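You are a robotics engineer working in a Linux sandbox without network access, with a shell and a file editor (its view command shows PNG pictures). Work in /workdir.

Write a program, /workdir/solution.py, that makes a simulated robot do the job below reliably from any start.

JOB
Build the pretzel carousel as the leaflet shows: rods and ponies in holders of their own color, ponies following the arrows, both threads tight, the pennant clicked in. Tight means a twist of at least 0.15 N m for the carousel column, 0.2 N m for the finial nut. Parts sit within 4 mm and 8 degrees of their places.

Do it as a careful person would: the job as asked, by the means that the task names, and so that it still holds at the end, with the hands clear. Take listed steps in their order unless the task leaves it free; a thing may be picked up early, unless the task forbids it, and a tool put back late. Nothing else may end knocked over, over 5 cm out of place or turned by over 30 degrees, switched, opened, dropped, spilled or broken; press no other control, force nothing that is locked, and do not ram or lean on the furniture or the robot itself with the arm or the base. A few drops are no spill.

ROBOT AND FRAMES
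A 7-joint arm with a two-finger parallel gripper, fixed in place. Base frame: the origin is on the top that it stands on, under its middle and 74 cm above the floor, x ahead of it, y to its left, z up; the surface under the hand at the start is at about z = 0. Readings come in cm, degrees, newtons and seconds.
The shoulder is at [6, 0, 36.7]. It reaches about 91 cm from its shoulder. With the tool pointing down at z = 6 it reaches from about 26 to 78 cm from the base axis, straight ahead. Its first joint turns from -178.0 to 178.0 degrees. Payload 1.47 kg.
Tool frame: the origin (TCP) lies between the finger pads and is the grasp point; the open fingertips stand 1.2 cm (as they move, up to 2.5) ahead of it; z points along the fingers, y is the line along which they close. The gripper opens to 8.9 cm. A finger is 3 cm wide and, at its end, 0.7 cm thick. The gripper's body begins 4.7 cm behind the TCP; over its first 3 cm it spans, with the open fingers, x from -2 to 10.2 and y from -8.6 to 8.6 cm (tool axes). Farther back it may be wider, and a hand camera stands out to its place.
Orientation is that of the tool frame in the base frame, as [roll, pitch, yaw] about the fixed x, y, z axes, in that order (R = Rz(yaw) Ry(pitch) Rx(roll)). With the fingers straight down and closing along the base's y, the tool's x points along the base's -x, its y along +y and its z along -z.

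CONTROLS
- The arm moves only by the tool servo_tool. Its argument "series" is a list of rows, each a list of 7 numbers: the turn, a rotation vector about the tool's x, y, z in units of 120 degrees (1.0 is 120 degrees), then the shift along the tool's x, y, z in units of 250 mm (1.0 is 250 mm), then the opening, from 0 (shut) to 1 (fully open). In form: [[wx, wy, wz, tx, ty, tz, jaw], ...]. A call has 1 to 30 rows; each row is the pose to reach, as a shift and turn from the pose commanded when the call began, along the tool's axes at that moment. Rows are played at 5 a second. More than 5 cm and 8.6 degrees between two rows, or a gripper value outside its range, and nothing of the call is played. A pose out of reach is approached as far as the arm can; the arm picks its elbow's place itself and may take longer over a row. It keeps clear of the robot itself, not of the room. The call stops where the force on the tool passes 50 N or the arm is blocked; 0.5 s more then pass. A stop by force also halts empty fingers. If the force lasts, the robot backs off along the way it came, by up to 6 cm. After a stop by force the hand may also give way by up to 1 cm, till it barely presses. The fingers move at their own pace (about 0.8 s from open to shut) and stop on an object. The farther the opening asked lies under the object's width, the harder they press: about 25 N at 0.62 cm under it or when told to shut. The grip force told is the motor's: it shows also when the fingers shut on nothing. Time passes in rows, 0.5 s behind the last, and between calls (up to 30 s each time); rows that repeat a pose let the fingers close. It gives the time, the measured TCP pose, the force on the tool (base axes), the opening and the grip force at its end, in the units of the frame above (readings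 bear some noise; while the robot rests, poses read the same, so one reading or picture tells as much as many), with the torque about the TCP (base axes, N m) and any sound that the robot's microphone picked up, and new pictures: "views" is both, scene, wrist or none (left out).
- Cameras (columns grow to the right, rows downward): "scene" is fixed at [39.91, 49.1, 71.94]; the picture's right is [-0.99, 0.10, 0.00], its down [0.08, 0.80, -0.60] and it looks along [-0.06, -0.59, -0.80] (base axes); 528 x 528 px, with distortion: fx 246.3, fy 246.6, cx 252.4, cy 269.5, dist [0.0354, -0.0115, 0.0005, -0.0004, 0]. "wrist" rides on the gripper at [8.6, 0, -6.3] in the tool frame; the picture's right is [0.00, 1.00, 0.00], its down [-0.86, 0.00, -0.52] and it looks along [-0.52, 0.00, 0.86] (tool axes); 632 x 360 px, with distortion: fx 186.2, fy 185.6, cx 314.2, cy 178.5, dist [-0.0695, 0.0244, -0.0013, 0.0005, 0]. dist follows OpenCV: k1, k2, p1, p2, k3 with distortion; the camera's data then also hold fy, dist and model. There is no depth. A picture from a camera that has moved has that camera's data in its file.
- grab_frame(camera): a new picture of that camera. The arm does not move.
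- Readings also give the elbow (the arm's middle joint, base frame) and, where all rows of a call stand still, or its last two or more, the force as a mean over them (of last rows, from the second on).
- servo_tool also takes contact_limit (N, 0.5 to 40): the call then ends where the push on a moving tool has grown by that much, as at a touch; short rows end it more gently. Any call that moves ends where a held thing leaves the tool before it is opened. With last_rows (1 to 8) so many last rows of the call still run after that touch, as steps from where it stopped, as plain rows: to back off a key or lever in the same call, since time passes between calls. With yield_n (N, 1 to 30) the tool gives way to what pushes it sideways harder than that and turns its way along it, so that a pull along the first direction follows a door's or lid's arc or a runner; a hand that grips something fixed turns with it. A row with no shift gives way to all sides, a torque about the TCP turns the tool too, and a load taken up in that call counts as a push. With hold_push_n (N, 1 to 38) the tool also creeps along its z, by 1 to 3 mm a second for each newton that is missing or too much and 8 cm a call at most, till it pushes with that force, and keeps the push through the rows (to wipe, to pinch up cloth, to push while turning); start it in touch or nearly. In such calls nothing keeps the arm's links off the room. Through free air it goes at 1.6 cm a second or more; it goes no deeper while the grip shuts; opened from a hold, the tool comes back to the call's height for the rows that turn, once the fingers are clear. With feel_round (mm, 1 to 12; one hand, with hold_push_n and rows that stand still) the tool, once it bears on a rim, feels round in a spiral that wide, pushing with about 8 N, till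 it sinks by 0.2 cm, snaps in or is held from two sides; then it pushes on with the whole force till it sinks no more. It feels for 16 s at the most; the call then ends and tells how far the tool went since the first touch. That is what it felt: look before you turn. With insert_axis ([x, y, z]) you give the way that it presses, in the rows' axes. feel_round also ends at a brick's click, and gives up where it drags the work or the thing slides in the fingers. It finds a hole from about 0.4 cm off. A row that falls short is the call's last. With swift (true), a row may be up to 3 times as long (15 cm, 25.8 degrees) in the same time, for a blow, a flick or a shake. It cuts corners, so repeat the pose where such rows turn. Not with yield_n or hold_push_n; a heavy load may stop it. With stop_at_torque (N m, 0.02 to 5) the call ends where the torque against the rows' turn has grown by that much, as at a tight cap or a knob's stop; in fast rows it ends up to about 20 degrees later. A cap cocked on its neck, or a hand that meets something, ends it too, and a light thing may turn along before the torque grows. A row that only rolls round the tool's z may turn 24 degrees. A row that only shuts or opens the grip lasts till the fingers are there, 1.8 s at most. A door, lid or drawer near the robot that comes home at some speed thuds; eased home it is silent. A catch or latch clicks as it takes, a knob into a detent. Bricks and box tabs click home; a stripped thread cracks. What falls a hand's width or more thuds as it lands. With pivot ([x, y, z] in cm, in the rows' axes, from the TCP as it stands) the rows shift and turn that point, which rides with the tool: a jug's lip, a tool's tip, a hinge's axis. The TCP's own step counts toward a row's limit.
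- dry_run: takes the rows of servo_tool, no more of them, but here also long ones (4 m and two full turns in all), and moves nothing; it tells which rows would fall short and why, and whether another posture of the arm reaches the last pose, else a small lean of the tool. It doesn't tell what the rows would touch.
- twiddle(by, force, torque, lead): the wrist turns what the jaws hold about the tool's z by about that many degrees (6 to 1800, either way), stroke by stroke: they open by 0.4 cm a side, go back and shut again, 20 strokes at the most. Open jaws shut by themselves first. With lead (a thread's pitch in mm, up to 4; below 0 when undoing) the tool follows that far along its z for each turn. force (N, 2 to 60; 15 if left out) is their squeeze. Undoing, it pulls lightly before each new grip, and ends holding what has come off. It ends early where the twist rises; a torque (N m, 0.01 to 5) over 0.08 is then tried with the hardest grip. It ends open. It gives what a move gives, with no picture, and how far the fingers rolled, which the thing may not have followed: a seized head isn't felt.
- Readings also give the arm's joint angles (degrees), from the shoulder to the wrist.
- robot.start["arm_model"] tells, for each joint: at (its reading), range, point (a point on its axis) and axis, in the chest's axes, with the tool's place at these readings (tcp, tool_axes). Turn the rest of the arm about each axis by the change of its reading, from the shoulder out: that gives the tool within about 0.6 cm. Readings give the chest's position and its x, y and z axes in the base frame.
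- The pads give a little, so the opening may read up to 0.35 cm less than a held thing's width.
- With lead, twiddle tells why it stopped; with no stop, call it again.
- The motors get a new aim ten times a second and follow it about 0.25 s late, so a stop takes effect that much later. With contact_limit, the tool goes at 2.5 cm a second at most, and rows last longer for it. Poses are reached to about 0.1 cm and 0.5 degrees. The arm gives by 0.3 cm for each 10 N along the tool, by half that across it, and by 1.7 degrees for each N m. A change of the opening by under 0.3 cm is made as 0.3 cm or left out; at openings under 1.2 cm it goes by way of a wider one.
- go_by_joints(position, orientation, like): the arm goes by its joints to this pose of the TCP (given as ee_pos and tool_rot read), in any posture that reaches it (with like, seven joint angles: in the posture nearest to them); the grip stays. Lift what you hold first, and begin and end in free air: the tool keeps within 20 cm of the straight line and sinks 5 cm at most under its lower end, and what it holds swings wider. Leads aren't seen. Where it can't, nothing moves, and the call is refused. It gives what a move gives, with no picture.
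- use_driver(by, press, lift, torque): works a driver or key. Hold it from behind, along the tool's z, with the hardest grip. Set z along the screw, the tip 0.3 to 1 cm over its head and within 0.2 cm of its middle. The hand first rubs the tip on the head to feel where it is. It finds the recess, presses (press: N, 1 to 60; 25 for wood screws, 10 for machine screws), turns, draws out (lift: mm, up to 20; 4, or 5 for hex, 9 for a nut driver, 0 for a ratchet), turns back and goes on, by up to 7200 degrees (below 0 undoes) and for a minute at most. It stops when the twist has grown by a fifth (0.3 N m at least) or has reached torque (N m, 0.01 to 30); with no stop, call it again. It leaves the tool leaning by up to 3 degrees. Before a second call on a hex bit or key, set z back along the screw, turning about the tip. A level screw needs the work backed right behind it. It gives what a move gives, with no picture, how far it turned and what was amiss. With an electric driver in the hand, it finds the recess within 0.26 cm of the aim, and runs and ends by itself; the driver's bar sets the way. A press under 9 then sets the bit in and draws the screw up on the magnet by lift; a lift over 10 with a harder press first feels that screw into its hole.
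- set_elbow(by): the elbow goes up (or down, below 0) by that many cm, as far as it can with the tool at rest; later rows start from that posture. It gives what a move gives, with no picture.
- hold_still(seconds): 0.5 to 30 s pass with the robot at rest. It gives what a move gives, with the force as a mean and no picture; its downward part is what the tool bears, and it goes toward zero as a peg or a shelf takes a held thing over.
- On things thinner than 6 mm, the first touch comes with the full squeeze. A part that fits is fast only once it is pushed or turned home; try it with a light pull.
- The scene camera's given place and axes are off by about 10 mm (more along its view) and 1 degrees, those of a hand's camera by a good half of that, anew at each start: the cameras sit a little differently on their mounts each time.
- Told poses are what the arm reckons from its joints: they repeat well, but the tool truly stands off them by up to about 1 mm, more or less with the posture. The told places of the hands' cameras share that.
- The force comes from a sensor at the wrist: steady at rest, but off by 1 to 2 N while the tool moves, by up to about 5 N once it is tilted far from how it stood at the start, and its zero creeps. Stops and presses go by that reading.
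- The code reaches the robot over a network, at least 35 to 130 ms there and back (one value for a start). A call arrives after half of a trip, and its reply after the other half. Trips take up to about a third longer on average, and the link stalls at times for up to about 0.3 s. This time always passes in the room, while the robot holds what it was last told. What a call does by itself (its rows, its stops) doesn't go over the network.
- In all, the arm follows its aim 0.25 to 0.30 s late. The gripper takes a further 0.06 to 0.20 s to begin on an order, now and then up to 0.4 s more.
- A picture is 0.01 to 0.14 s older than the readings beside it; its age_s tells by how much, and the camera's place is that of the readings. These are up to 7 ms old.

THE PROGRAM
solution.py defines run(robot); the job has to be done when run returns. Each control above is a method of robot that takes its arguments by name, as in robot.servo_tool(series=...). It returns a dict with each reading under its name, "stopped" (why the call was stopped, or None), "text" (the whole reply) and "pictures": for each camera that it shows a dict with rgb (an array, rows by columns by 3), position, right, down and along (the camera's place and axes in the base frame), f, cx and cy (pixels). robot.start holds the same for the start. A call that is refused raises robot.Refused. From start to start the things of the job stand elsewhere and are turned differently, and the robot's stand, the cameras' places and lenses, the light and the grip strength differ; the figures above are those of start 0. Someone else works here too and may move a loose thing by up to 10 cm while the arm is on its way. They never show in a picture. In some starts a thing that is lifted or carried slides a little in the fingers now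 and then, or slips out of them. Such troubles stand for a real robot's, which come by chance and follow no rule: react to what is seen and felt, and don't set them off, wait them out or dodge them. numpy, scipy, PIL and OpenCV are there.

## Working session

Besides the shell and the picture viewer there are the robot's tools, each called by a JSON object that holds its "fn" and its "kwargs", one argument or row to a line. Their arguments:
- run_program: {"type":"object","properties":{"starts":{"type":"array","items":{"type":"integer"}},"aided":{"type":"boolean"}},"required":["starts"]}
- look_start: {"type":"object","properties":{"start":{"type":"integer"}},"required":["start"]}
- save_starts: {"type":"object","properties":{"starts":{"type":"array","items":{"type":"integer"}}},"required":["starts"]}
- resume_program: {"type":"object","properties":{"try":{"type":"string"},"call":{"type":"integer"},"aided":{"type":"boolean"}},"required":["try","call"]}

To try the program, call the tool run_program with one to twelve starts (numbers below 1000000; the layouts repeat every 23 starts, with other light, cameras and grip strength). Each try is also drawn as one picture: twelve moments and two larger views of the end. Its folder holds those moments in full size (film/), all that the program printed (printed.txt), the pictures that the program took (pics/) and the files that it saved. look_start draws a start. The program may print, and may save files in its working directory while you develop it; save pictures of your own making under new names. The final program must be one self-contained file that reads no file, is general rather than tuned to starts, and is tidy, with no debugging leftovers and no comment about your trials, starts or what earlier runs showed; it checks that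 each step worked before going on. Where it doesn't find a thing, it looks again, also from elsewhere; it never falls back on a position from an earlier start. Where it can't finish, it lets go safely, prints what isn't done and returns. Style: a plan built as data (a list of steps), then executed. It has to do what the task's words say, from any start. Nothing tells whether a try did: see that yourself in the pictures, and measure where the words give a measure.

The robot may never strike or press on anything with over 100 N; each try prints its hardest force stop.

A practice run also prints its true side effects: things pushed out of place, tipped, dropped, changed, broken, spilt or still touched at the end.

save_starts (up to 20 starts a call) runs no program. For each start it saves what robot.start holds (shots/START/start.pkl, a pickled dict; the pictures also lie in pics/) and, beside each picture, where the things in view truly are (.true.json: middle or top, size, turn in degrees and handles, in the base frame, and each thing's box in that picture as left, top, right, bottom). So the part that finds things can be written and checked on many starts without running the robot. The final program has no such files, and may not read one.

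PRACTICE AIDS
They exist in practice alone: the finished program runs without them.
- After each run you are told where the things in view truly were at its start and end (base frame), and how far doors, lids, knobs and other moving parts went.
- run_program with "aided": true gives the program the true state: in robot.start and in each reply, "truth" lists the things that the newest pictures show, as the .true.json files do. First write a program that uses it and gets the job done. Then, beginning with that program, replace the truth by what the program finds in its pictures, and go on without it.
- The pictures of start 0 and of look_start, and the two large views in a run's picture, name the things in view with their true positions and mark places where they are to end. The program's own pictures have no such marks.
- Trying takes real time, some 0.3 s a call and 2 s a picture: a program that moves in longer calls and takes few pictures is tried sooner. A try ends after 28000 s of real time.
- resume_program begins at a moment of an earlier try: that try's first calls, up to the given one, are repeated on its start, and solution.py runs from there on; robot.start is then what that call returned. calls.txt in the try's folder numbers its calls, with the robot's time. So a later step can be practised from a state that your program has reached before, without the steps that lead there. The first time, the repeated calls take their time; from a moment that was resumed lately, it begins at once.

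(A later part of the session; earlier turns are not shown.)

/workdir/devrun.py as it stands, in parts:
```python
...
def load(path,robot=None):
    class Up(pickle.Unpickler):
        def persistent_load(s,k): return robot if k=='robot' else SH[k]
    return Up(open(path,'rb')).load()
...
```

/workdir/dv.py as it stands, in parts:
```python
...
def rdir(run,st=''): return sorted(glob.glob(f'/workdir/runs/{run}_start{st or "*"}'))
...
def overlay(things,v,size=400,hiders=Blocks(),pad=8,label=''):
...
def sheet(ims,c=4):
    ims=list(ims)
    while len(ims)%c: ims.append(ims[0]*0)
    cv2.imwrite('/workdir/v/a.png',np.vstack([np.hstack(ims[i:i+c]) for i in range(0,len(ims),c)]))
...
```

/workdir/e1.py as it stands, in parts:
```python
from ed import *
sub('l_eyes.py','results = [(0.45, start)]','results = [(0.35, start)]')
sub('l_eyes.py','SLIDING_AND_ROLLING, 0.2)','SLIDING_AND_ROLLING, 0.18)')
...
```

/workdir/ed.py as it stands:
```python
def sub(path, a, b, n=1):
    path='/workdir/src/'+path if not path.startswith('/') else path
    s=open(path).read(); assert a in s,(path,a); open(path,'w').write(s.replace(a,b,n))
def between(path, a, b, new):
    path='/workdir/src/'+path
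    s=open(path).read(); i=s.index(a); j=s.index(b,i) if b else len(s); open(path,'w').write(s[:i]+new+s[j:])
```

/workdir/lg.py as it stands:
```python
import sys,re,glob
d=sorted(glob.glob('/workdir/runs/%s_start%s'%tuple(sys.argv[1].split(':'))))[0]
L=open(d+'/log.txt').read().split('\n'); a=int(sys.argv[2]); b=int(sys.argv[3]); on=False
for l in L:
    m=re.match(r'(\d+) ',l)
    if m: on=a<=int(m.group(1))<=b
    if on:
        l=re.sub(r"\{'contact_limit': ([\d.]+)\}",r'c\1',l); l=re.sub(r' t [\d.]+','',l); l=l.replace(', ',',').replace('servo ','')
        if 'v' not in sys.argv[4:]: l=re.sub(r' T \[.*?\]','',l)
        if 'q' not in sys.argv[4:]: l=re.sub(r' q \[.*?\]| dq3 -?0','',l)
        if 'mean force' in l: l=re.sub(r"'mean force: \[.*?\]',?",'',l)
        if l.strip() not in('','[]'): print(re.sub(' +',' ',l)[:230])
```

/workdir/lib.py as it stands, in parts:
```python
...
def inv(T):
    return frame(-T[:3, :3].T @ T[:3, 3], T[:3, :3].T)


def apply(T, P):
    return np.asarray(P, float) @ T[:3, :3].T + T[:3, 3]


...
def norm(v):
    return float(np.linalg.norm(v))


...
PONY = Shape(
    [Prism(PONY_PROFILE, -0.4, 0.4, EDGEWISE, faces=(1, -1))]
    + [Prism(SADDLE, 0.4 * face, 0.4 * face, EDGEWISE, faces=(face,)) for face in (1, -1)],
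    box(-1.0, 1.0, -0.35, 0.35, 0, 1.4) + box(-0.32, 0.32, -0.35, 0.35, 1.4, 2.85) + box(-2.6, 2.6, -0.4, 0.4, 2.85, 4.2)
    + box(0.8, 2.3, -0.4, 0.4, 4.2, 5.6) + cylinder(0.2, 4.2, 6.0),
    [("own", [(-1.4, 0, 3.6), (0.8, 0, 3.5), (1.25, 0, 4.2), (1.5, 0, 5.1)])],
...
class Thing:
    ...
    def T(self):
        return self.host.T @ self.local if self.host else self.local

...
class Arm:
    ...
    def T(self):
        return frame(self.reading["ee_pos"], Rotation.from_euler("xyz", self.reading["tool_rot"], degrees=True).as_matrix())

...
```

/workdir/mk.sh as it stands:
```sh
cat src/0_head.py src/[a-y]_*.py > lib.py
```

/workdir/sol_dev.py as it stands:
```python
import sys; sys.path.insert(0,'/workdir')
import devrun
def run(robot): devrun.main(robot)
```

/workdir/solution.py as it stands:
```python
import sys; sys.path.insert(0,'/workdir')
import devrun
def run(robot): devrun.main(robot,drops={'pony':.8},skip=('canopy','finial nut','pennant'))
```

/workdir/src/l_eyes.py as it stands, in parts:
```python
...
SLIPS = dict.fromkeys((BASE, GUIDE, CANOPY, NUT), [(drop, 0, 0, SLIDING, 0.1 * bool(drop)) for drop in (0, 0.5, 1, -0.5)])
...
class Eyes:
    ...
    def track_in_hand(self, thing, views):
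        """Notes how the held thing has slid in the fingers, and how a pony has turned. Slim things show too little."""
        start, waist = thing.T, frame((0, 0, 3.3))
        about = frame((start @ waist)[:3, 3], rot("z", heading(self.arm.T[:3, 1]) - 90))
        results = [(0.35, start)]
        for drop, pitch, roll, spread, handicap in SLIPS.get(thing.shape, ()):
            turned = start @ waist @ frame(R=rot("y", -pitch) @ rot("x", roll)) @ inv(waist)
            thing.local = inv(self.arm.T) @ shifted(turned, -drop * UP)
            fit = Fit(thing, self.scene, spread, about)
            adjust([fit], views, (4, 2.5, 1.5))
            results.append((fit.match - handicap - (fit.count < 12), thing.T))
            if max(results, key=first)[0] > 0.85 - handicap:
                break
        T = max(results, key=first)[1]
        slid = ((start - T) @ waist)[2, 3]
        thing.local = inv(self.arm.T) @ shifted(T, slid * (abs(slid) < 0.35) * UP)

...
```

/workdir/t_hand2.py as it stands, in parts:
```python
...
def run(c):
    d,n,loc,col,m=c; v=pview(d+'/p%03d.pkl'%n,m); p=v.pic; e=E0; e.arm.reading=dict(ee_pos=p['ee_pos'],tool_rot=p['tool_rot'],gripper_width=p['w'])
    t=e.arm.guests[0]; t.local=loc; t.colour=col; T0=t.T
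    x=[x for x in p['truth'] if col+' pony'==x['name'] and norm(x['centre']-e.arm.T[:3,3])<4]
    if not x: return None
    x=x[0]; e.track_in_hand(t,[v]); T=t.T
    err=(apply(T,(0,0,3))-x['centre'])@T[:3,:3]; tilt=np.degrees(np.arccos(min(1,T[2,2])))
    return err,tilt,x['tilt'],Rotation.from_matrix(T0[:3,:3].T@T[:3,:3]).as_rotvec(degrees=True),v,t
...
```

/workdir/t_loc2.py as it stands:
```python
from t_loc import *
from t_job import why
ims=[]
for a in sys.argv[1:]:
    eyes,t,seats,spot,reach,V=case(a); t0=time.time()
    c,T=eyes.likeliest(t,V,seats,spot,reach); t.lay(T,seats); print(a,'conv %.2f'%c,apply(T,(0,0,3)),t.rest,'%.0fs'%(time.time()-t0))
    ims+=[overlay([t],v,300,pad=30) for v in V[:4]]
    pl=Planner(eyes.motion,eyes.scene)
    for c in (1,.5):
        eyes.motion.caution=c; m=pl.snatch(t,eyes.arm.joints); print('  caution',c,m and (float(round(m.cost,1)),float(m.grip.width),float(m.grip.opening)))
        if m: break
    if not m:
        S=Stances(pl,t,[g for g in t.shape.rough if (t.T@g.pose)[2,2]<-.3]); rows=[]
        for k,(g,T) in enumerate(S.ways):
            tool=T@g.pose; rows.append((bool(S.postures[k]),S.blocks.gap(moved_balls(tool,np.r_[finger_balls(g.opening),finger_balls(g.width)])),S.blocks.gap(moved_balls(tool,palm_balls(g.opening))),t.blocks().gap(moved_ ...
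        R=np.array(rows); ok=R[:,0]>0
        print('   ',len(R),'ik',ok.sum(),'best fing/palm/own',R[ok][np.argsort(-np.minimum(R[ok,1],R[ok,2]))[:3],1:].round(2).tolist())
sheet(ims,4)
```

```bash
cd /workdir; python3 lg.py 040:20 495 620 | grep -v "fit blue pony HELD" | cut -c1-170 | head -120
```

```text
495 pic p115
 fit blue pony n72 m0.81 [-0.02 0.08 -0.03] [-0. -0. 1.7] | err [0.01 0.08] z0 3.4/3.0 tilt 90 dyaw 1.3
496 c7.0 n2 d2.50 [47.49,-13.61,5.43] [179.9,38.1,-136.8] F [0.2,0.5,0.5] w 6.48
497 c4.0 n4 d1.00 [47.43,-13.6,4.41] [179.9,38.1,-136.8] F [0.4,0.4,0.3] w 6.48
498 n1 d0.00 [47.43,-13.61,4.42] [179.9,38.1,-136.8] F [0.4,0.3,0.8] w 5.28
499 n2 d1.00 [47.43,-13.63,5.33] [179.9,38.1,-136.7] F [-0.1,0.2,0.5] w 5.28
500 n13 d13.20 dq3 -4 [47.25,-13.54,18.61] [179.8,38.1,-136.8] F [0.0,0.4,0.3] w 5.28
500 go_by_joints REFUSED it found no way there; nothing moved {'position': [56.7,-24.3,20.3],'like': [-43.4,39.3,0.0,91.5,49.5,78.1,-133.1],'orientation': [-180.0,-52.0,6
501 go_by dq 0 [54.41,-18.33,20.35] [-134.0,0.3,-35.2] F [0.5,0.6,0.7] w 5.28
502 go_by dq 0 [56.68,-24.26,20.27] [180.0,-52.2,65.7] F [0.3,0.3,0.5] w 5.28
503 pic p116
 fit pony tray n109 m0.72 [0.11 0.05 0.05] [ 0. -0. 0.2] 
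504 c7.0 n5 d11.28 dq3 1 [56.76,-24.19,8.94] [-179.4,-51.6,65.2] F [0.2,0.5,0.4] w 5.28
505 pic p117
 fit pony tray n89 m0.69 [ 0.05 -0.1 0.06] [ 0. -0. 0.] 
506 c7.0 n2 d2.90 [56.84,-24.16,6.31] [179.6,-49.3,66.5] F [-0.1,0.3,0.6] w 5.28
 ['stopped in row 2: TOUCH']
507 c3.0 n30 d2.84 [56.84,-24.16,6.31] [179.6,-49.3,66.5] F [0.2,0.6,0.7] w 5.28
 ['stopped in row 3: TOUCH']
508 c4.0 n30 d2.84 [56.84,-24.16,6.28] [179.5,-49.3,66.5] F [0.1,0.6,0.6] w 5.28
 ['stopped in row 4: TOUCH']
509 pic p118
 fit pony tray n99 m0.63 [0.08 0.07 0.04] [ 0. -0. -0.] 
510 n2 d0.50 [56.84,-24.13,6.76] [179.5,-49.3,66.5] F [0.6,0.5,0.2] w 5.28
511 pic p119
 fit pony tray n100 m0.49 [-0.07 -0.12 0.02] [ 0. -0. 0.4] 
512 c7.0 n2 d0.16 [56.84,-24.37,6.76] [-179.0,-49.0,65.9] F [0.2,0.4,0.6] w 5.28
513 c3.0 n30 d2.88 [56.9,-24.35,6.44] [-179.0,-49.0,65.9] F [0.4,1.0,1.1] w 5.28
 ['stopped in row 6: TOUCH']
514 c4.0 n30 d2.86 [56.89,-24.24,6.34] [-179.0,-49.0,65.8] F [0.7,1.3,1.1] w 5.28
 ['stopped in row 5: TOUCH']
515 n2 d0.50 [56.83,-24.37,6.82] [-179.0,-49.0,65.9] F [0.3,0.2,0.2] w 5.28
516 pic p120
 fit pony tray n87 m0.63 [-0.01 0.06 0.06] [ 0. 0. -0.5] 
517 c7.0 n2 d0.07 [56.95,-24.37,6.79] [-179.1,-49.0,65.4] F [0.3,0.6,0.1] w 5.28
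518 c3.0 n30 d2.85 [56.94,-24.34,6.42] [-179.0,-49.0,65.4] F [0.6,0.5,1.1] w 5.28
 ['stopped in row 6: TOUCH']
519 c4.0 n30 d2.85 [56.94,-24.33,6.41] [-179.0,-49.0,65.4] F [0.6,0.7,0.9] w 5.28
 ['stopped in row 3: TOUCH']
520 n2 d0.50 [56.86,-24.36,6.89] [-179.0,-49.0,65.4] F [-0.2,0.4,0.6] w 5.28
521 pic p121
 fit pony tray n90 m0.66 [0.04 0.04 0.03] [0. 0. 0.1] 
522 c7.0 n2 d0.26 [56.69,-24.19,6.87] [-178.3,-48.8,64.3] F [0.5,0.4,0.4] w 5.28
523 c3.0 n30 d2.83 [56.77,-24.2,6.34] [-178.3,-48.8,64.4] F [1.1,0.1,1.2] w 5.28
 ['stopped in row 9: TOUCH']
524 c4.0 n30 d2.86 [56.63,-24.21,5.52] [-178.3,-48.8,64.8] F [0.5,0.7,1.6] w 5.28
 ['stopped in row 12: TOUCH']
525 n2 d0.50 [56.59,-24.18,6.01] [-178.3,-48.8,64.8] F [0.4,0.6,0.4] w 5.28
526 pic p122
 fit pony tray n99 m0.62 [-0.21 -0.07 0.06] [0. 0. 0.] 
527 c7.0 n2 d0.15 [56.73,-24.09,5.99] [-179.0,-49.0,65.4] F [0.2,-0.1,0.1] w 5.28
528 c3.0 n27 d2.53 [56.74,-24.1,5.52] [-179.0,-49.0,65.4] F [0.5,0.4,1.2] w 5.28
 ['stopped in row 8: TOUCH']
529 c4.0 n22 d2.04 [56.73,-24.11,5.52] [-179.0,-49.0,65.4] F [0.5,0.6,1.1] w 5.28
 ['stopped in row 3: TOUCH']
530 n2 d0.50 [56.7,-24.06,5.98] [-179.0,-49.0,65.4] F [1.0,0.3,0.5] w 5.28
531 pic p123
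 fit pony tray n90 m0.64 [ 0.08 0.15 -0.01] [-0. -0. -0.2] 
532 c7.0 n2 d0.19 [56.7,-24.2,5.94] [-179.0,-49.1,64.9] F [0.9,1.2,0.8] w 5.28
533 c3.0 n27 d2.51 [56.65,-24.26,5.48] [-179.0,-49.0,64.9] F [0.7,0.4,1.0] w 5.28
 ['stopped in row 8: TOUCH']
534 c4.0 n22 d2.01 [56.65,-24.26,5.48] [-179.0,-49.0,64.9] F [0.5,0.8,1.0] w 5.28
 ['stopped in row 4: TOUCH']
535 n2 d0.50 [56.66,-24.26,5.99] [-179.1,-49.0,64.9] F [0.5,0.3,0.5] w 5.28
536 pic p124
 fit pony tray n91 m0.45 [-0.08 -0.29 0.02] [ 0. -0. 0.6] 
537 c7.0 n2 d0.37 [56.92,-24.49,5.96] [-178.2,-48.9,65.1] F [-0.2,1.1,1.0] w 5.28
538 c3.0 n27 d2.51 [56.92,-24.53,5.49] [-178.3,-48.9,65.1] F [0.4,0.8,1.3] w 5.28
 ['stopped in row 8: TOUCH']
539 c4.0 n22 d2.01 [56.91,-24.54,5.49] [-178.3,-48.9,65.1] F [0.4,0.4,1.5] w 5.28
 ['stopped in row 4: TOUCH']
540 n2 d0.50 [56.87,-24.52,5.96] [-178.3,-48.8,65.1] F [0.5,0.4,0.6] w 5.28
541 pic p125
 fit pony tray n96 m0.57 [ 0.23 -0.07 0.04] [ 0. -0. 0.3] 
## seat the blue pony: things don't stand as planned [874s]
542 n2 d0.32 [56.85,-24.23,6.09] [-178.4,-48.8,65.2] F [0.3,-0.8,0.7] w 5.28
543 n13 d14.18 [56.63,-24.22,20.25] [-178.4,-48.8,65.6] F [0.8,0.3,0.4] w 5.28
544 go_by dq 1 [49.93,-22.92,29.78] [172.9,18.9,-33.4] F [0.3,0.6,0.4] w 5.28
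545 go_by dq 1 [57.58,-22.72,19.64] [-160.1,-47.0,-128.1] F [0.6,0.2,0.8] w 5.28
546 pic p126
 fit pony tray n72 m0.71 [ 0.03 -0.02 0. ] [ 0. 0. -0.6] 
## seat the blue pony: things don't stand as planned [886s]
547 n2 d0.00 [57.57,-22.71,19.63] [-160.2,-46.9,-128.0] F [0.7,0.3,0.9] w 5.28
548 go_by dq 0 [54.55,-14.94,25.35] [135.0,-6.5,-51.2] F [0.0,0.6,0.7] w 5.28
549 go_by dq 0 [53.7,-8.4,18.6] [174.5,45.9,9.0] F [0.7,0.4,0.8] w 5.28
550 pic p127
 fit rod rack n65 m0.60 [ 0.1 -0.1 0. ] [ 0. -0. -0.1] 
## seat the blue pony: things don't stand as planned [892s]
551 n2 d0.00 [53.69,-8.42,18.63] [174.3,45.8,8.8] F [0.8,0.2,0.8] w 5.28
552 go_by dq 2 [53.85,-8.74,18.66] [175.2,45.7,-8.5] F [0.3,0.2,0.5] w 5.28
553 pic p128
 fit rod rack n68 m0.65 [-0.03 0.01 -0.01] [ 0. -0. -0.] 
554 c7.0 n5 d10.70 [53.82,-8.71,7.94] [176.0,45.2,-8.3] F [-0.1,0.6,0.7] w 5.28
555 pic p129
 fit rod rack n63 m0.75 [-0.05 0.14 -0.01] [ 0. -0. 0.2] 
556 c7.0 n2 d2.51 [53.78,-8.63,5.43] [173.7,45.3,-9.4] F [0.5,0.3,0.6] w 5.28
557 c3.0 n22 d2.00 [53.73,-8.61,4.44] [173.8,45.3,-9.3] F [0.4,0.1,0.5] w 5.28
 ['stopped in row 13: TOUCH']
558 n1 d0.00 [53.74,-8.62,4.45] [173.8,45.3,-9.4] F [0.5,0.1,0.4] w 6.48
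559 n2 d1.01 [53.82,-8.49,5.41] [173.8,45.3,-9.3] F [0.5,0.4,0.6] w 6.48
560 n13 d13.20 [54.0,-8.69,18.69] [173.7,45.3,-9.4] F [0.0,-0.1,0.5] w 6.48
561 n1 d0.00 [54.0,-8.69,18.68] [173.8,45.3,-9.4] F [0.0,0.1,0.4] w 6.48
562 go_by dq 1 [54.1,-7.83,23.68] [138.8,-2.3,-72.9] F [0.5,0.3,0.8] w 6.43
563 go_by dq 0 [54.05,-7.93,18.59] [-179.8,-38.2,-140.8] F [-0.1,0.3,0.4] w 6.48
564 pic p130
 fit blue pony n88 m0.33 [-0.33 -0.1 -0. ] [ 0. -0. -0.9] | err [ 0.44 -0.49] z0 3.4/3.0 tilt 90 dyaw -20.5
## seat the blue pony: the blue pony is not where it was [911s]
565 n2 d0.00 [54.06,-7.94,18.6] [-179.9,-38.1,-140.7] F [0.2,0.5,0.5] w 6.48
566 pic p131
 fit rod rack n183 m0.60 [-0.01 -0.09 -0.06] [-0. 0. 0.] 
567 go_by dq 0 [48.7,-12.7,21.03] [179.9,0.1,-139.9] F [0.4,1.1,0.3] w 6.48
568 pic p132
569 go_by dq 2 [58.7,-11.01,21.03] [-180.0,0.1,-20.0] F [0.4,0.1,0.8] w 6.48
570 pic p133
571 go_by dq 5 [52.19,-3.31,21.07] [179.9,0.1,100.1] F [0.4,0.9,0.4] w 6.48
572 pic p134
 locate blue pony 3 conv 0.77 tilt 90 | at [52.2,-8.5,3.4] err [-0.03 -0.06 -0.03] tilt 90
573 n1 d0.00 [52.2,-3.31,21.06] [180.0,0.1,100.0] F [0.4,0.7,0.5] w 6.48
574 go_by dq 2 [52.6,-8.57,18.0] [-179.6,4.8,0.0] F [0.5,0.6,0.3] w 6.48
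575 pic p135
```

```bash
cd /workdir; cat dv.py; cat > t_hand3.py <<'E'
from dv import *
import devrun,os,lib
if not os.path.exists('hand3.pkl'):
    C=[]
    for d in rdir('038')+rdir('039')+rdir('040'):
        loc=None
        for f in sorted(glob.glob(d+'/s[0-9]*.pkl')):
            try: e=devrun.load(f)
            except Exception as x: continue
            t=next(iter(e.arm.guests),None)
            if not t or t.shape is not PONY: loc=None; continue
            if loc is None: loc=t.local
            if e.arm.width>5 and t.T[2,2]>.8: C.append((d,int(f[-7:-4]),loc,t.colour,e.mount))
    pickle.dump(C,open('hand3.pkl','wb'))
import t_hand2 as h
C=pickle.load(open('hand3.pkl','rb'))+h.C
def ev(label,show=False):
    R=[];ims=[]
    for c in C:
        r=h.run(c)
        if not r: continue
        R.append((*r[0],r[1]-r[2],r[2]))
        if show and (abs(r[1]-r[2])>4 or np.abs(r[0]).max()>0.45):
            print(c[0][-11:],c[1],r[0],'tilt %.0f/%d'%r[1:3],r[3].round(0)); ims.append(overlay([r[5]],r[4],250,label=c[0][-11:]+' %d'%c[1]))
    R=np.array(R); print(label,len(R),'bad z',(np.abs(R[:,2])>.45).sum(),'bad xy',(np.abs(R[:,:2]).max(1)>.45).sum(),'bad tilt',(np.abs(R[:,3])>4).sum(),'slipped',(R[:,4]>=3).sum())
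    if ims: sheet(ims[:20],5)
if __name__=='__main__':
    ev('now',True)
E
time python3 t_hand3.py
```

```text
import sys; sys.path.insert(0,'/workdir')
import pickle,glob,time
from lib import *
import geo
np.set_printoptions(precision=2,suppress=True,linewidth=170)
def rpy(r): return Rotation.from_euler('xyz',r,degrees=True).as_matrix()
def pview(path,mount=np.eye(4)):
    p=pickle.load(open(path,'rb')); v=View(p,mount,hand_blocks(p['w']).moved(frame(p['ee_pos'],rpy(p['tool_rot'])))); v.pic=p; return v
def rdir(run,st=''): return sorted(glob.glob(f'/workdir/runs/{run}_start{st or "*"}'))
def true_things(truth):
    out=[]
    for t in truth:
        n=t['name']; c=np.array(t['centre']); z0=t['foot_top_z'][0]
        sh={'base':BASE,'guide':GUIDE,'rod':ROD,'pony':PONY,'canopy':CANOPY,'column':COLUMN,'nut':NUT}.get(n.split()[-1])
        if sh is None: continue
        th=Thing(n,sh,n.split()[0] if sh in(ROD,PONY) else None)
        if sh is COLUMN and t['tilt']>45: th.put(flat(c[0],c[1],t['yaw'])@flat(-8.54,0)@sh.rests['lying'].pose)
        else: th.put(flat(c[0],c[1],t['yaw'],z0))
        out.append(th)
    return out
def overlay(things,v,size=400,hiders=Blocks(),pad=8,label=''):
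    P,uv,n=seen_outline(things,v,hiders)
    if not len(uv): return np.zeros((size,size,3),np.uint8)
    m=(uv.min(0)+uv.max(0))/2; h=np.ptp(uv,axis=0).max()/2+pad; k=size/2/h
    M=np.array([[k,0,size/2-k*m[0]],[0,k,size/2-k*m[1]]])
    im=cv2.warpAffine(v.rgb.astype(np.uint8)[:,:,::-1],M,(size,size),flags=cv2.INTER_CUBIC)
    for q in uv: cv2.circle(im,tuple(np.round((M@[*q,1])*16).astype(int)),14,(0,0,255),-1,cv2.LINE_AA,4)
    cv2.putText(im,label,(3,14),0,.5,(0,255,255))
    return im
def sheet(ims,c=4):
    ims=list(ims)
    while len(ims)%c: ims.append(ims[0]*0)
    cv2.imwrite('/workdir/v/a.png',np.vstack([np.hstack(ims[i:i+c]) for i in range(0,len(ims),c)]))
def true_holders(th):
    rods=[t for t in th if t.shape is ROD]; pk=np.mean([t.T[:3,3] for t in rods if t.colour=='pink'],0); wh=np.mean([t.T[:3,3] for t in rods if t.colour=='white'],0)
    c=(pk+wh)/2+(wh-pk)/11.4*(-1.9); rack=Thing('rack',RACK).put(flat(c[0],c[1],heading(pk-wh)-90))
    po=[t for t in th if t.shape is PONY]; c=np.mean([t.T[:3,3] for t in po],0); tray=Thing('tray',TRAY).put(flat(c[0],c[1],yaw_of(po[0].T)))
    return rack,tray
def full_truth(st):
    T=geo.truth(st%23); o={}
    for t in T: o[(t['name'],tuple(np.round(t['centre'],0)))]=t
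    return list(o.values())
040_start20 93 [-0.05 -0.15 -0.57] tilt 6/5 [-1. -7.  0.]
040_start20 94 [-0.03 -0.16 -0.58] tilt 2/1 [-1. -8. -0.]
040_start20 117 [ 0.18 -0.1   0.79] tilt 9/1 [  2. -10.  -0.]
040_start20 118 [-0.12  0.16 -0.01] tilt 13/3 [  8. -12.   1.]
040_start20 119 [ 0.21 -0.    1.02] tilt 11/3 [  3. -10.  -0.]
040_start20 120 [0.01 0.21 0.29] tilt 12/3 [  8. -11.   1.]
040_start20 122 [-0.03  0.01  1.04] tilt 1/3 [ 3. -2. -0.]
040_start20 123 [-0.01  0.19  0.35] tilt 12/3 [  8. -12.   1.]
040_start20 124 [0.22 0.   1.02] tilt 10/3 [  3. -11.  -0.]
040_start20 125 [-0.05 -0.03  1.01] tilt 1/3 [ 3. -2. -0.]
/033_start1 84 [-0.05  0.04 -0.17] tilt 34/20 [-16. -13.  -2.]
/033_start1 97 [ 0.09  0.27 -0.21] tilt 1/42 [ 0. -1. -0.]
/033_start1 98 [-0.03  0.29 -0.2 ] tilt 0/42 [ 0. -0. -0.]
033_start22 120 [ 0.02  0.07 -1.15] tilt 0/12 [-0. -0.  0.]
035_start16 20 [ 0.14 -0.18  0.67] tilt 0/6 [ 0.  0. -0.]
now 439 bad z 9 bad xy 0 bad tilt 11 slipped 164
real	1m34.337s
user	1m30.828s
sys	0m1.331s
```

View /workdir/v/a.png

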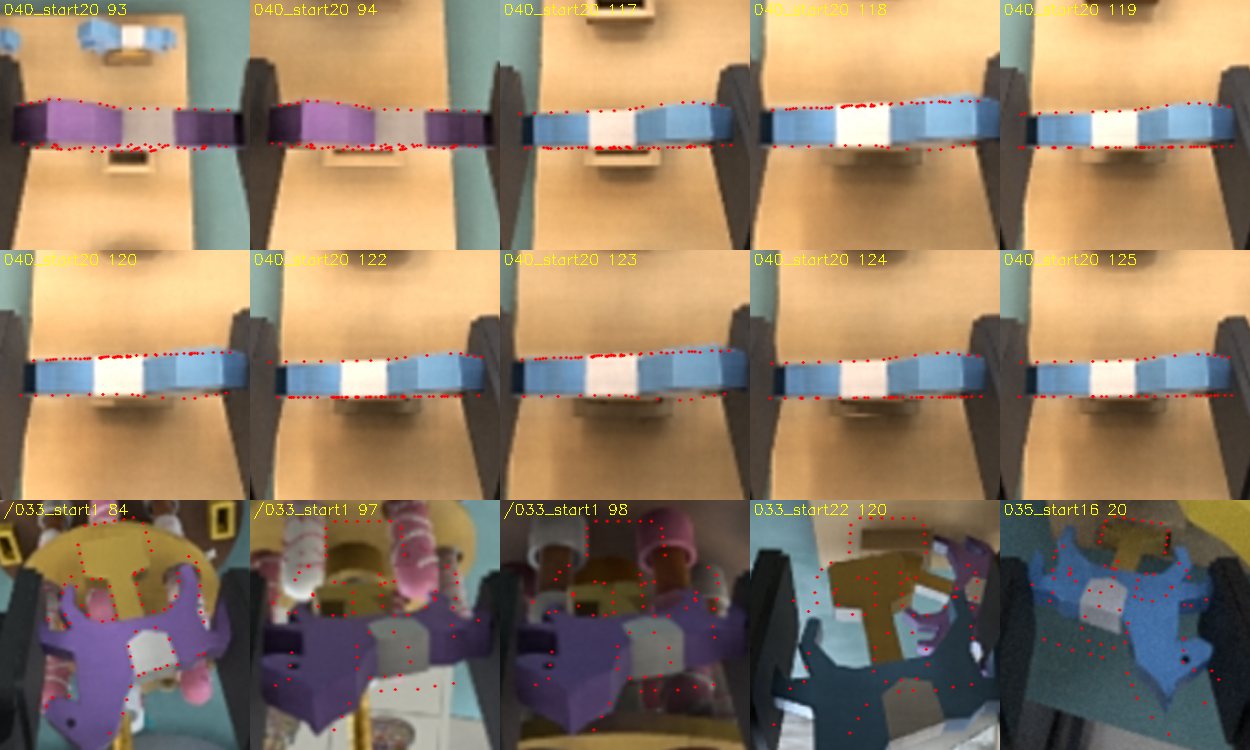

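```bash
cd /workdir; cat src/k_mover.py | sed -n 18,65p; cat src/m_plan.py
```

```text
        return np.concatenate([hand_balls(round(self.arm.width, 1))] + loads)

    def fits(self, posture):
        return self.motion.spare(posture, padded(self.riders(), TRAVEL_MARGIN), self.scene.obstacles()) > 0.3

    def stops(self, goal, posture):
        """The postures to pass before the given one, or None where there is no way."""
        here, riders, blocks = self.arm.joints, self.riders(), self.scene.obstacles()
        floor = box(-200, 200, -200, 200, -1, min(CRUISE, lowest(self.arm.T, riders), lowest(goal, riders)) - TRAVEL_MARGIN)
        route = self.motion.route(here, posture, riders, blocks + floor) or self.motion.route(here, posture, riders, blocks)
        return route and [q for a, b in zip([here] + route, route) for q in self.motion.legs(a, b)][:-1]

    def go(self, goal, posture):
        """Tells whether there was a way. Where the arm takes another posture than planned, the rest is planned anew."""
        for _ in range(4):
            stops = self.stops(goal, posture)
            if stops is None:
                break
            if all(self.swing(q) for q in stops):
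                self.swing(posture, goal)
                return True
        return False

    def go_to_any(self, places):
        """Goes to the first of the places (tool pose, posture) that is free and has a way; tells whether one had."""
        return any(self.go(*place) for place in itertools.islice((place for place in places if self.fits(place[1])), 4))

    def swing(self, posture, goal=None, halvings=3):
        """Goes to a posture by the joints, in two halves where the robot refuses; tells whether it took that posture."""
        try:
            self.arm.swing(self.motion.kin.forward(posture)[0] if goal is None else goal, posture)
        except Trouble:
            if not halvings:
                raise
            self.swing((self.arm.joints + posture) / 2, None, halvings - 1)
            self.swing(posture, goal, halvings - 1)
        if self.arm.reading["stopped"]:
            raise Trouble(f"the arm was stopped on its way: {self.arm.reading['stopped']}")
        return np.abs(self.arm.joints - posture).max() < 35


# ---------------------------------------------------------------- choosing grips

# 'path' runs from the tool's pose at the thing by way of the gate, where the load is free, into the open.
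Stance = collections.namedtuple("Stance", "path posture turn")
Move = collections.namedtuple("Move", "cost grip seat stances")

# Costs: of a move that needs no second thought, of a new grip, of shifting the base, of a step that can't be done.
EASY, REGRIP, SHIFT, NO_WAY = 8.0, 4.0, 3.0, 100.0
HOVER = 4.5


def awkwardness(T, shoulder):
    """How far a place is from the handiest distance to the arm."""
    return abs(norm((T[:3, 3] - shoulder)[:2]) - 45)


class Stances:
    """The ways to hold a thing at one place, by grip and turn. They are worked out only as far as they matter."""

    def __init__(self, planner, thing, grips, seat=None, near=None):
        self.motion, self.thing = planner.motion, thing
        self.blocks = planner.scene.obstacles(thing.family())
        self.lift = (seat or thing.seat or Seat(None, None)).lift
        self.spins = bool(seat and seat.spins)
        places = [(turn, seat_pose(seat, turn)) for turn in seat.turns] if seat else [(0, thing.T)]
        known, self.ways = {}, []
        self.index = np.zeros((len(grips), len(places)), int)
        for (i, grip), (j, (turn, T)) in itertools.product(enumerate(grips), enumerate(places)):
            key = (grip.opening, *np.round((T @ grip.pose)[:3].ravel() + 1e-4, 2))
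            if key not in known:
                known[key] = len(self.ways)
                self.ways.append((grip, T))
            self.index[i, j] = known[key]
        self.turns = [turn for turn, _ in places]
        tools = [T @ grip.pose for grip, T in self.ways]
        self.postures = [sorted(((strain + planner.mistrust(tool) + (0 if near is None else norm(q - near) / 150), q)
                                 for strain, q in options), key=first)
                         for tool, options in zip(tools, self.motion.postures(tools))]
        self.cost = np.array([options[0][0] if options else np.inf for options in self.postures])
        self.cramp, self.paths = {}, {}

    def work_out(self, k):
        """Takes way k one stage further; tells whether it was already worked out in full."""
        if k in self.paths:
            return True
        if k not in self.cramp:
            self.cramp[k] = self.crampedness(*self.ways[k])
        else:
            path = self.way_out(*self.ways[k], self.postures[k][0][1])
            if path:
                self.paths[k] = path
            else:
                del self.postures[k][0]
        self.cost[k] = self.postures[k][0][0] + self.cramp[k] if self.postures[k] else np.inf
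        return False

    def crampedness(self, grip, T):
        tool, own = T @ grip.pose, self.thing.shape.blocks.moved(T)
        fingers = moved_balls(tool, np.r_[finger_balls(grip.opening), finger_balls(grip.width)])
        palm = np.r_[palm_balls(grip.opening), palm_balls(grip.width)]
        finger_gap, palm_gap = self.blocks.gap(fingers), self.blocks.gap(moved_balls(tool, palm))
        if self.spins:
            palm_gap = min(self.blocks.gap(moved_balls(tool @ flat(0, 0, turn), palm)) for turn in range(0, 360, 20)) - 0.6
        palm_gap = min(palm_gap, own.gap(moved_balls(tool, palm)) + 0.2)
        if finger_gap < 0.1 - grip.brush or palm_gap < 0.4 * self.motion.caution:
            return np.inf
        return 30 * max(0, 0.1 - finger_gap) + 2 * max(0, 1 - finger_gap / 0.6) + 2 * max(0, 1 - palm_gap / 1.5)

    def way_out(self, grip, T, q):
        """The path and its last posture, if it is free both for the open hand and for the loaded one."""
        tool = T @ grip.pose
        load = moved_balls(inv(grip.pose), self.thing.shape.balls)
        empty, shut, loaded = hand_balls(grip.opening), hand_balls(grip.width), hand_balls(grip.width, load)
        around = self.blocks + self.thing.shape.blocks.moved(T)
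        rise = [shifted(tool, h * UP) for h in np.linspace(0, self.lift, math.ceil(self.lift / 1.2) + 1)]
        outward = (tool[:3, 3] - self.motion.kin.shoulder) * (1, 1, 0)
        handier = outward / norm(outward) * np.sign(45 - norm(outward))

        def free(posture, riders, margin):
            return (self.motion.spare(posture, padded(empty, margin), around) > 0
                    and self.motion.spare(posture, padded(riders, margin), self.blocks) > 0)

        for direction in (UP, -tool[:3, 2], 0.8 * UP + 0.6 * handier, 0.6 * UP + 0.8 * handier):
            poses = rise + [shifted(rise[-1], s * direction) for s in np.arange(1.2, 20, 1.2)]
            passed = []
            for k, (pose, posture) in enumerate(zip(poses, self.motion.along(q, poses))):
                if not free(posture, loaded if k >= len(rise) else shut, 0.05 - grip.brush):
                    break
                passed.append((pose, posture))
                if lowest(pose, loaded) > CRUISE and k >= len(rise) and free(posture, loaded, TRAVEL_MARGIN):
                    break
            if len(passed) < len(rise):
                return None
            for pose, posture in passed[:len(rise) - 1:-1]:
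                if free(posture, loaded, TRAVEL_MARGIN):
                    return [tool, rise[-1], pose], posture
        return None

    def best(self):
        """For each grip, its cheapest way so far."""
        return self.index[np.arange(len(self.index)), self.cost[self.index].argmin(axis=1)]

    def joints(self, ways):
        return np.array([self.postures[k][0][1] if self.postures[k] else np.zeros(7) for k in ways])

    def stance(self, i, k):
        return Stance(*self.paths[k], self.turns[list(self.index[i]).index(k)])


def cheapest(grips, seat, *places):
    """The cheapest grip that serves at all the places, or None. A long swing between them counts against it."""
    while grips:
        ways = [place.best() for place in places]
        total = np.array([grip.cost for grip in grips]) + sum(place.cost[k] for place, k in zip(places, ways))
        swings = np.diff([place.joints(k) for place, k in zip(places, ways)], axis=0)
        i = int(np.argmin(total + np.linalg.norm(swings, axis=2).sum(axis=0) / 90))
        if not np.isfinite(total[i]):
            break
        if all(place.work_out(k[i]) for place, k in zip(places, ways)):
            return Move(total[i], grips[i], seat, [place.stance(i, k[i]) for place, k in zip(places, ways)])
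    return None


def suited(grips, seat):
    """The grips that serve at a seat: where the thing is to be spun, only those along its axis."""
    return [grip for grip in grips if grip.pose[2, 2] < -0.998 or not seat.spins]


class Planner:
    """Chooses how to take a thing to its seat, if need be by way of another place."""

    def __init__(self, motion, scene):
        self.motion, self.scene, self.failed = motion, scene, []

    def mistrust(self, tool):
        """Extra cost for a tool pose like one that has led to trouble."""
        return 2 * sum(norm((tool - other)[:3, 3]) < 2 and turn_between(tool, other) < 12 for other in self.failed) ** 2

    def hold(self, thing, grips, seat=None, near=None):
        """How to hold a thing at a seat, or where it is."""
        return cheapest(grips, seat, Stances(self, thing, grips, seat, near))

    def at_seat(self, thing, seat, near=None):
        return self.hold(thing, suited(thing.shape.rests["upright"].grips, seat), seat, near)

    def transfer(self, thing, seat, near=None):
        grips = suited(thing.grips(), seat)
        return cheapest(grips, seat, Stances(self, thing, grips, near=near), Stances(self, thing, grips, seat))

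    def stopovers(self, thing, rest):
        """Seats where a thing can be put down for a new grip; each way round counts as one where that matters."""
        shoulder, berths = self.motion.kin.shoulder, [seat for seat in thing.berths if seat.rest == rest]
        free = sorted(self.scene.vacant(berths, thing), key=lambda seat: awkwardness(seat_pose(seat), shoulder))
        if len(thing.shape.turns) == 1:
            free = [seat._replace(turns=(turn,)) for seat in free for turn in seat.turns if turn % 45 == 0]
        return free if berths else list(itertools.islice(self.scene.spots(thing, shoulder, rest), 4))

    def next_move(self, thing, seat, near=None, stops=2):
        """The first move toward the seat, with a cost for the whole way; None if there is no way."""
        best = self.transfer(thing, seat, near)
        if stops and not best and not (self.at_seat(thing, seat) and self.hold(thing, thing.grips())):
            return None
        for rest in ["upright", thing.rest][:min(stops, 1 + (thing.rest != "upright"))]:
            for stopover in self.stopovers(thing, rest):
                if best and best.cost < (EASY if best.seat is seat else EASY + REGRIP):
                    return best
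                move = self.transfer(thing, stopover, near)
                if not move:
                    continue
                with in_thought([thing]):
                    onward = self.next_move(thing.settle(stopover, move.stances[1].turn), seat, stops=rest != "upright")
                if onward and (not best or max(move.cost, onward.cost) + REGRIP < best.cost):
                    best = move._replace(cost=max(move.cost, onward.cost) + REGRIP)
        return best

    def snatch(self, thing, near):
        """How to pick a loose thing up roughly; the move has no seat."""
        if thing.host or (thing.grips() and (len(thing.shape.rests) == 1 or self.scene.roomy(thing))):
            return None
        return self.hold(thing, [grip for grip in thing.shape.rough if (thing.T @ grip.pose)[2, 2] < -0.3], near=near)

    def put_down(self, thing, grip, seat, near, misses):
        """How to bring a thing that is in the hand to the seat, or else to a holder or the table. After every two
        misses one more of these is passed over; for a pony also the stalls, which are as tight as the slots."""
        choices = [[seat] if seat and suited([grip], seat) else [], self.stopovers(thing, "upright")]
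        choices += [self.stopovers(thing, rest) for rest in thing.shape.rests if rest != "upright"]
        places = itertools.chain(*choices[misses // 2 * (1 + (thing.shape is PONY)):])
        return next(filter(None, (self.hold(thing, [grip], place, near) for place in places)), None)

    def lay_downs(self, thing, riders, near):
        """Tool poses and postures that hold a thing over the bare table as nearly at rest as they can, the best first."""
        name = list(thing.shape.rests)[-1]
        ups = np.array([rest.pose[2, :3] for key, rest in thing.shape.rests.items() if key != "upright"] or [UP])
        spots = itertools.islice(self.scene.spots(thing, self.motion.kin.shoulder, name), 0, 5, 2)
        tools = [hand_pose(seat.pose[:3, 3], side, lean) @ frame(R=rot("x", roll))
                 for seat, side, lean, roll in itertools.product(spots, ROUND[::2], LEANS[:5], (0, -20, 20))]
        tools = [shifted(tool, (HOVER - lowest(tool, riders)) * UP) for tool in tools]
        options = [(strain + self.mistrust(tool) + norm(q - near) / 100 - 12 * max(ups @ (tool @ thing.local)[2, :3])
                    + 2 * lowest(tool @ thing.local, thing.shape.balls), tool, q)
                   for tool, postures in zip(tools, self.motion.postures(tools)) for strain, q in postures]
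        return [option[1:] for option in sorted(options, key=first)]

    def toil(self, steps, seats_only=False, enough=np.inf):
        """How much harder than easy the steps would be, as the scene stands."""
        total = 0.0
        with in_thought([step.thing for step in steps]):
            for thing, seat in ((step.thing, step.seat) for step in steps):
                if total < enough and not seats_only:
                    move = self.next_move(thing, seat)
                    total += max(0, move.cost - EASY - REGRIP * (move.seat is not seat)) if move else NO_WAY
                elif total < enough and (seat.spins or thing.shape is PONY):
                    move = self.at_seat(thing, seat)
                    total += max(0, move.cost - EASY / 2) if move else NO_WAY
                thing.settle(seat, seat.turns[0])
        return total

    def better_site(self, base, steps):
        """A seat for the base at which the steps are much easier than where it stands, or None."""
        bound = self.toil(steps, seats_only=True) - SHIFT
        sites = [Seat(None, base.T), *itertools.islice(self.scene.spots(base, self.motion.kin.shoulder, apart=5), 30)]
        ranked = []
        for turn, site in itertools.product((0, 20, -20, 10, -10, 30), sites):
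            if bound > 0 and sum(cost < 1 for cost, _ in ranked) < 3:
                with in_thought([base]):
                    base.settle(site, turn)
                    ranked.append((self.toil(steps, True, min(bound, NO_WAY)), site._replace(turns=(turn,))))
        ranked = [site for cost, site in sorted(ranked, key=lambda rank: int(rank[0])) if cost < min(bound, NO_WAY)]
        best, least = None, self.toil(steps) - SHIFT if ranked else 0
        for site in itertools.islice((site for site in ranked if least > 0 and self.transfer(base, site)), 4):
            with in_thought([base]):
                base.settle(site, site.turns[0])
                cost = self.toil(steps, enough=least)
            if cost < least:
                best, least = site, cost - SHIFT
        return best
```

```bash
cd /workdir; cat > t_x.py <<'E'
from t_hand3 import *
R=[]
for c in C:
    d,n,loc,col,m=c
    eye=apply(inv(loc),CAMERA_PLACE)-(0,0,3.3); a=np.degrees(np.arccos(abs(eye[2])/norm(eye)))
    R.append(a)
R=np.array(R); print(np.histogram(R,bins=range(0,95,5)))
for c,a in zip(C,R):
    if a<30:
        r=h.run(c)
        if r: print(c[0][-11:],c[1],'%.0f'%a,r[0],'tilt %.0f/%d'%r[1:3])
E
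python3 t_x.py; grep -n "PONY\b" src/f_shapes.py | head -20; sed -n '/^def pony_grips/,/^$/p' src/f_shapes.py; grep -n "LEANS" src/*.py | head
```

```text
(array([ 15,   0,   4,  19,  25,   0,  16,   8,   0,   0,   0,   0, 169, 100,  15,  12,  22,  34]), array([ 0,  5, 10, 15, 20, 25, 30, 35, 40, 45, 50, 55, 60, 65, 70, 75, 80, 85, 90]))
/038_start7 51 18 [0.09 0.07 0.1 ] tilt 2/1
/038_start7 52 18 [ 0.04 -0.02  0.04] tilt 1/1
/038_start7 221 19 [-0.04 -0.04  0.12] tilt 1/1
/038_start7 222 19 [-0.06 -0.03  0.06] tilt 1/1
/038_start8 25 18 [-0.07 -0.04  0.01] tilt 0/1
/038_start8 26 18 [-0.02  0.02 -0.07] tilt 0/1
/038_start8 46 18 [ 0.03  0.03 -0.03] tilt 2/2
/038_start8 47 18 [-0.05  0.01 -0.09] tilt 0/0
/038_start8 67 18 [ 0.03 -0.06  0.04] tilt 1/2
/038_start8 68 18 [ 0.03 -0.    0.02] tilt 1/1
/038_start8 100 18 [ 0.04 -0.22 -0.04] tilt 2/3
/038_start8 101 18 [ 0.04 -0.21 -0.03] tilt 0/1
/038_start8 102 18 [ 0.1  -0.15  0.42] tilt 2/1
/038_start8 103 18 [-0.01 -0.2  -0.05] tilt 2/1
/038_start8 104 18 [ 0.01 -0.21  0.01] tilt 1/3
/038_start9 53 20 [-0.02 -0.09 -0.12] tilt 6/6
/038_start9 54 20 [ 0.04 -0.08 -0.08] tilt 1/1
/038_start9 158 19 [ 0.01  0.05 -0.01] tilt 1/2
/038_start9 159 19 [0.   0.03 0.03] tilt 0/1
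/039_start1 87 20 [ 0.08 -0.01  0.09] tilt 2/2
/039_start1 88 20 [0.11 0.07 0.07] tilt 1/1
040_start13 62 20 [ 0.04 -0.04  0.02] tilt 2/2
040_start13 63 20 [ 0.06 -0.    0.02] tilt 0/0
040_start13 117 12 [ 0.03 -0.07 -0.01] tilt 0/0
040_start13 118 12 [ 0.03 -0.06 -0.01] tilt 1/0
040_start20 93 3 [-0.05 -0.15 -0.57] tilt 6/5
040_start20 94 3 [-0.03 -0.16 -0.58] tilt 2/1
040_start20 116 3 [ 0.04 -0.    0.01] tilt 1/1
040_start20 117 3 [ 0.18 -0.1   0.79] tilt 9/1
040_start20 118 3 [-0.12  0.16 -0.01] tilt 13/3
040_start20 119 3 [ 0.21 -0.    1.02] tilt 11/3
040_start20 120 3 [0.01 0.21 0.29] tilt 12/3
040_start20 121 3 [ 0.08 -0.   -0.02] tilt 3/3
040_start20 122 3 [-0.03  0.01  1.04] tilt 1/3
040_start20 123 3 [-0.01  0.19  0.35] tilt 12/3
040_start20 124 3 [0.22 0.   1.02] tilt 10/3
040_start20 125 3 [-0.05 -0.03  1.01] tilt 1/3
040_start20 126 3 [-0.04  0.02 -0.04] tilt 14/12
/040_start5 64 21 [ 0.08 -0.11 -0.03] tilt 2/2
/040_start5 65 21 [ 0.1  -0.07  0.  ] tilt 1/1
033_start16 95 21 [ 0.07  0.04 -0.06] tilt 3/2
033_start16 96 21 [ 0.09  0.07 -0.1 ] tilt 1/0
033_start19 63 21 [ 0.06 -0.03 -0.01] tilt 1/1
033_start19 64 21 [ 0.08 -0.06 -0.01] tilt 1/0
033_start19 88 21 [ 0.02 -0.03 -0.05] tilt 2/1
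033_start19 89 21 [-0.03 -0.06 -0.07] tilt 0/1
/033_start2 80 13 [ 0.08 -0.02 -0.01] tilt 2/2
/033_start2 81 13 [ 0.1  -0.06 -0.03] tilt 1/1
/033_start2 120 2 [0.07 0.16 0.08] tilt 5/5
/033_start2 121 2 [ 0.03 -0.08  0.1 ] tilt 2/5
033_start22 72 20 [ 0.07 -0.05 -0.01] tilt 2/2
033_start22 73 20 [ 0.07 -0.11 -0.  ] tilt 1/1
033_start22 74 20 [ 0.06 -0.04 -0.  ] tilt 1/1
/033_start3 102 20 [0.14 0.1  0.03] tilt 2/2
/033_start3 103 20 [ 0.19  0.1  -0.02] tilt 1/0
/033_start4 103 21 [0.07 0.05 0.02] tilt 0/0
/033_start4 104 21 [0.13 0.03 0.04] tilt 0/0
/033_start4 139 21 [ 0.16 -0.02 -0.03] tilt 2/2
/033_start4 140 21 [ 0.1  -0.04  0.  ] tilt 1/1
/033_start4 159 19 [-0.08  0.09  0.02] tilt 1/1
/033_start4 160 19 [-0.01 -0.02 -0.02] tilt 0/0
/033_start5 63 21 [ 0.06 -0.07  0.02] tilt 1/2
/033_start5 64 21 [ 0.1  -0.05 -0.04] tilt 1/1
162:PONY = Shape(
src/f_shapes.py:4:LEANS = (-45, -30, -15, 0, 15, 30, 45)
src/f_shapes.py:13:def pinches(point, width, sides, leans=LEANS, best=0, cost=0.0, short=0.0):
src/f_shapes.py:146:NOSE_TO_TAIL = (pinches((0, 0, 1.9), 5.3, (90, 270), LEANS + (-38, -22, 22, 38))
src/f_shapes.py:147:                + pinches((0, 0, 1.4), 5.3, (90, 270), LEANS + (-38, -22, 22, 38), cost=0.8)
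src/f_shapes.py:201:                            for grip in pinches((0, 0, 2.0), 0.6, (swivel, swivel + 180), LEANS + (-38, 38), cost=size / 12)]),
src/m_plan.py:196:                 for seat, side, lean, roll in itertools.product(spots, ROUND[::2], LEANS[:5], (0, -20, 20))]
```

```bash
cd /workdir; python3 - <<'E'
from ed import *
sub('l_eyes.py','''        """Notes how the held thing has slid in the fingers, and how a pony has turned. Slim things show too little."""
''','''        """Notes how the held thing has slid in the fingers, and how a pony has turned. Slim things show too little
        of that, and so does a thing that is seen end on."""
''')
sub('l_eyes.py','''        results = [(0.35, start)]
        for drop, pitch, roll, spread, handicap in SLIPS.get(thing.shape, ()):
''','''        results, sight = [(0.35, start)], apply(inv(start @ waist), views[0].eye)
        for drop, pitch, roll, spread, handicap in SLIPS.get(thing.shape, ())[:None if norm(sight[:2]) > 1.5 else 1]:
''')
E
sh mk.sh; python3 t_x.py | grep "start20\|/033_start2"; time python3 t_loc2.py 040:10:368 040:10:377 040:10:706 040:10:391 039:3:409 039:3:415 038:9:46 038:9:481 038:9:488
```

```text
040_start20 93 3 [-0.   -0.1   0.14] tilt 1/5
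040_start20 94 3 [-0.05 -0.06  0.1 ] tilt 3/1
040_start20 116 3 [ 0.04 -0.    0.01] tilt 1/1
040_start20 117 3 [ 0.08 -0.06 -0.02] tilt 2/1
040_start20 118 3 [-0.01 -0.01 -0.03] tilt 3/3
040_start20 119 3 [-0.04  0.01 -0.05] tilt 3/3
040_start20 120 3 [ 0.04  0.02 -0.09] tilt 3/3
040_start20 121 3 [ 0.08 -0.   -0.02] tilt 3/3
040_start20 122 3 [-0.06 -0.01 -0.01] tilt 5/3
040_start20 123 3 [-0.03  0.01 -0.03] tilt 3/3
040_start20 124 3 [-0.01 -0.01 -0.02] tilt 3/3
040_start20 125 3 [ 0.08 -0.05 -0.06] tilt 4/3
040_start20 126 3 [-0.04  0.02 -0.04] tilt 14/12
/033_start2 80 13 [ 0.08 -0.02 -0.01] tilt 2/2
/033_start2 81 13 [ 0.1  -0.06 -0.03] tilt 1/1
/033_start2 120 2 [-0.01  0.    0.09] tilt 2/5
/033_start2 121 2 [ 0.03 -0.08  0.1 ] tilt 2/5
040:10:368 conv 0.62 [39.23 28.45 13.24] upright 3s
  caution 1 (5.1, 4.4, 5.6)
040:10:377 conv 0.45 [47.73 22.4   1.3 ] upright 6s
  caution 1 None
  caution 0.5 None
    684 ik 392 best fing/palm/own [[0.06, 1.22, -0.03], [0.06, 1.22, -0.11], [-0.04, 1.03, -0.22]]
040:10:706 conv 0.41 [38.94 28.43 13.14] upright 7s
  caution 1 (5.6, 4.4, 5.6)
040:10:391 conv 0.47 [47.53 24.34  1.73] upright 8s
  caution 1 None
  caution 0.5 None
    1968 ik 1932 best fing/palm/own [[-1.24, -1.08, 0.35], [-1.24, -1.08, 0.35], [-1.26, -0.87, 0.6]]
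039:3:409 conv 0.77 [  4.02 -37.66   2.41] on its left 4s
  caution 1 (16.6, 1.9, 2.6)
039:3:415 conv 0.77 [  4.01 -37.67   2.41] on its left 7s
  caution 1 (17.3, 1.7, 2.4)
038:9:46 conv 0.73 [  3.7  -46.13   1.83] on its left 3s
  caution 1 (6.7, 5.3, 6.5)
038:9:481 conv 0.48 [ 35.44 -24.59   3.63] on its left 3s
  caution 1 (2.7, 1.7, 2.9)
038:9:488 conv 0.81 [ 36.03 -24.72   4.61] on its left 5s
  caution 1 (3.1, 5.6, 6.8)
real	1m31.262s
user	1m29.042s
sys	0m1.528s
```

```bash
cd /workdir; cp sol_dev.py solution.py; rm -rf src_041; cp -r src src_041
```

```text
(no output)
```

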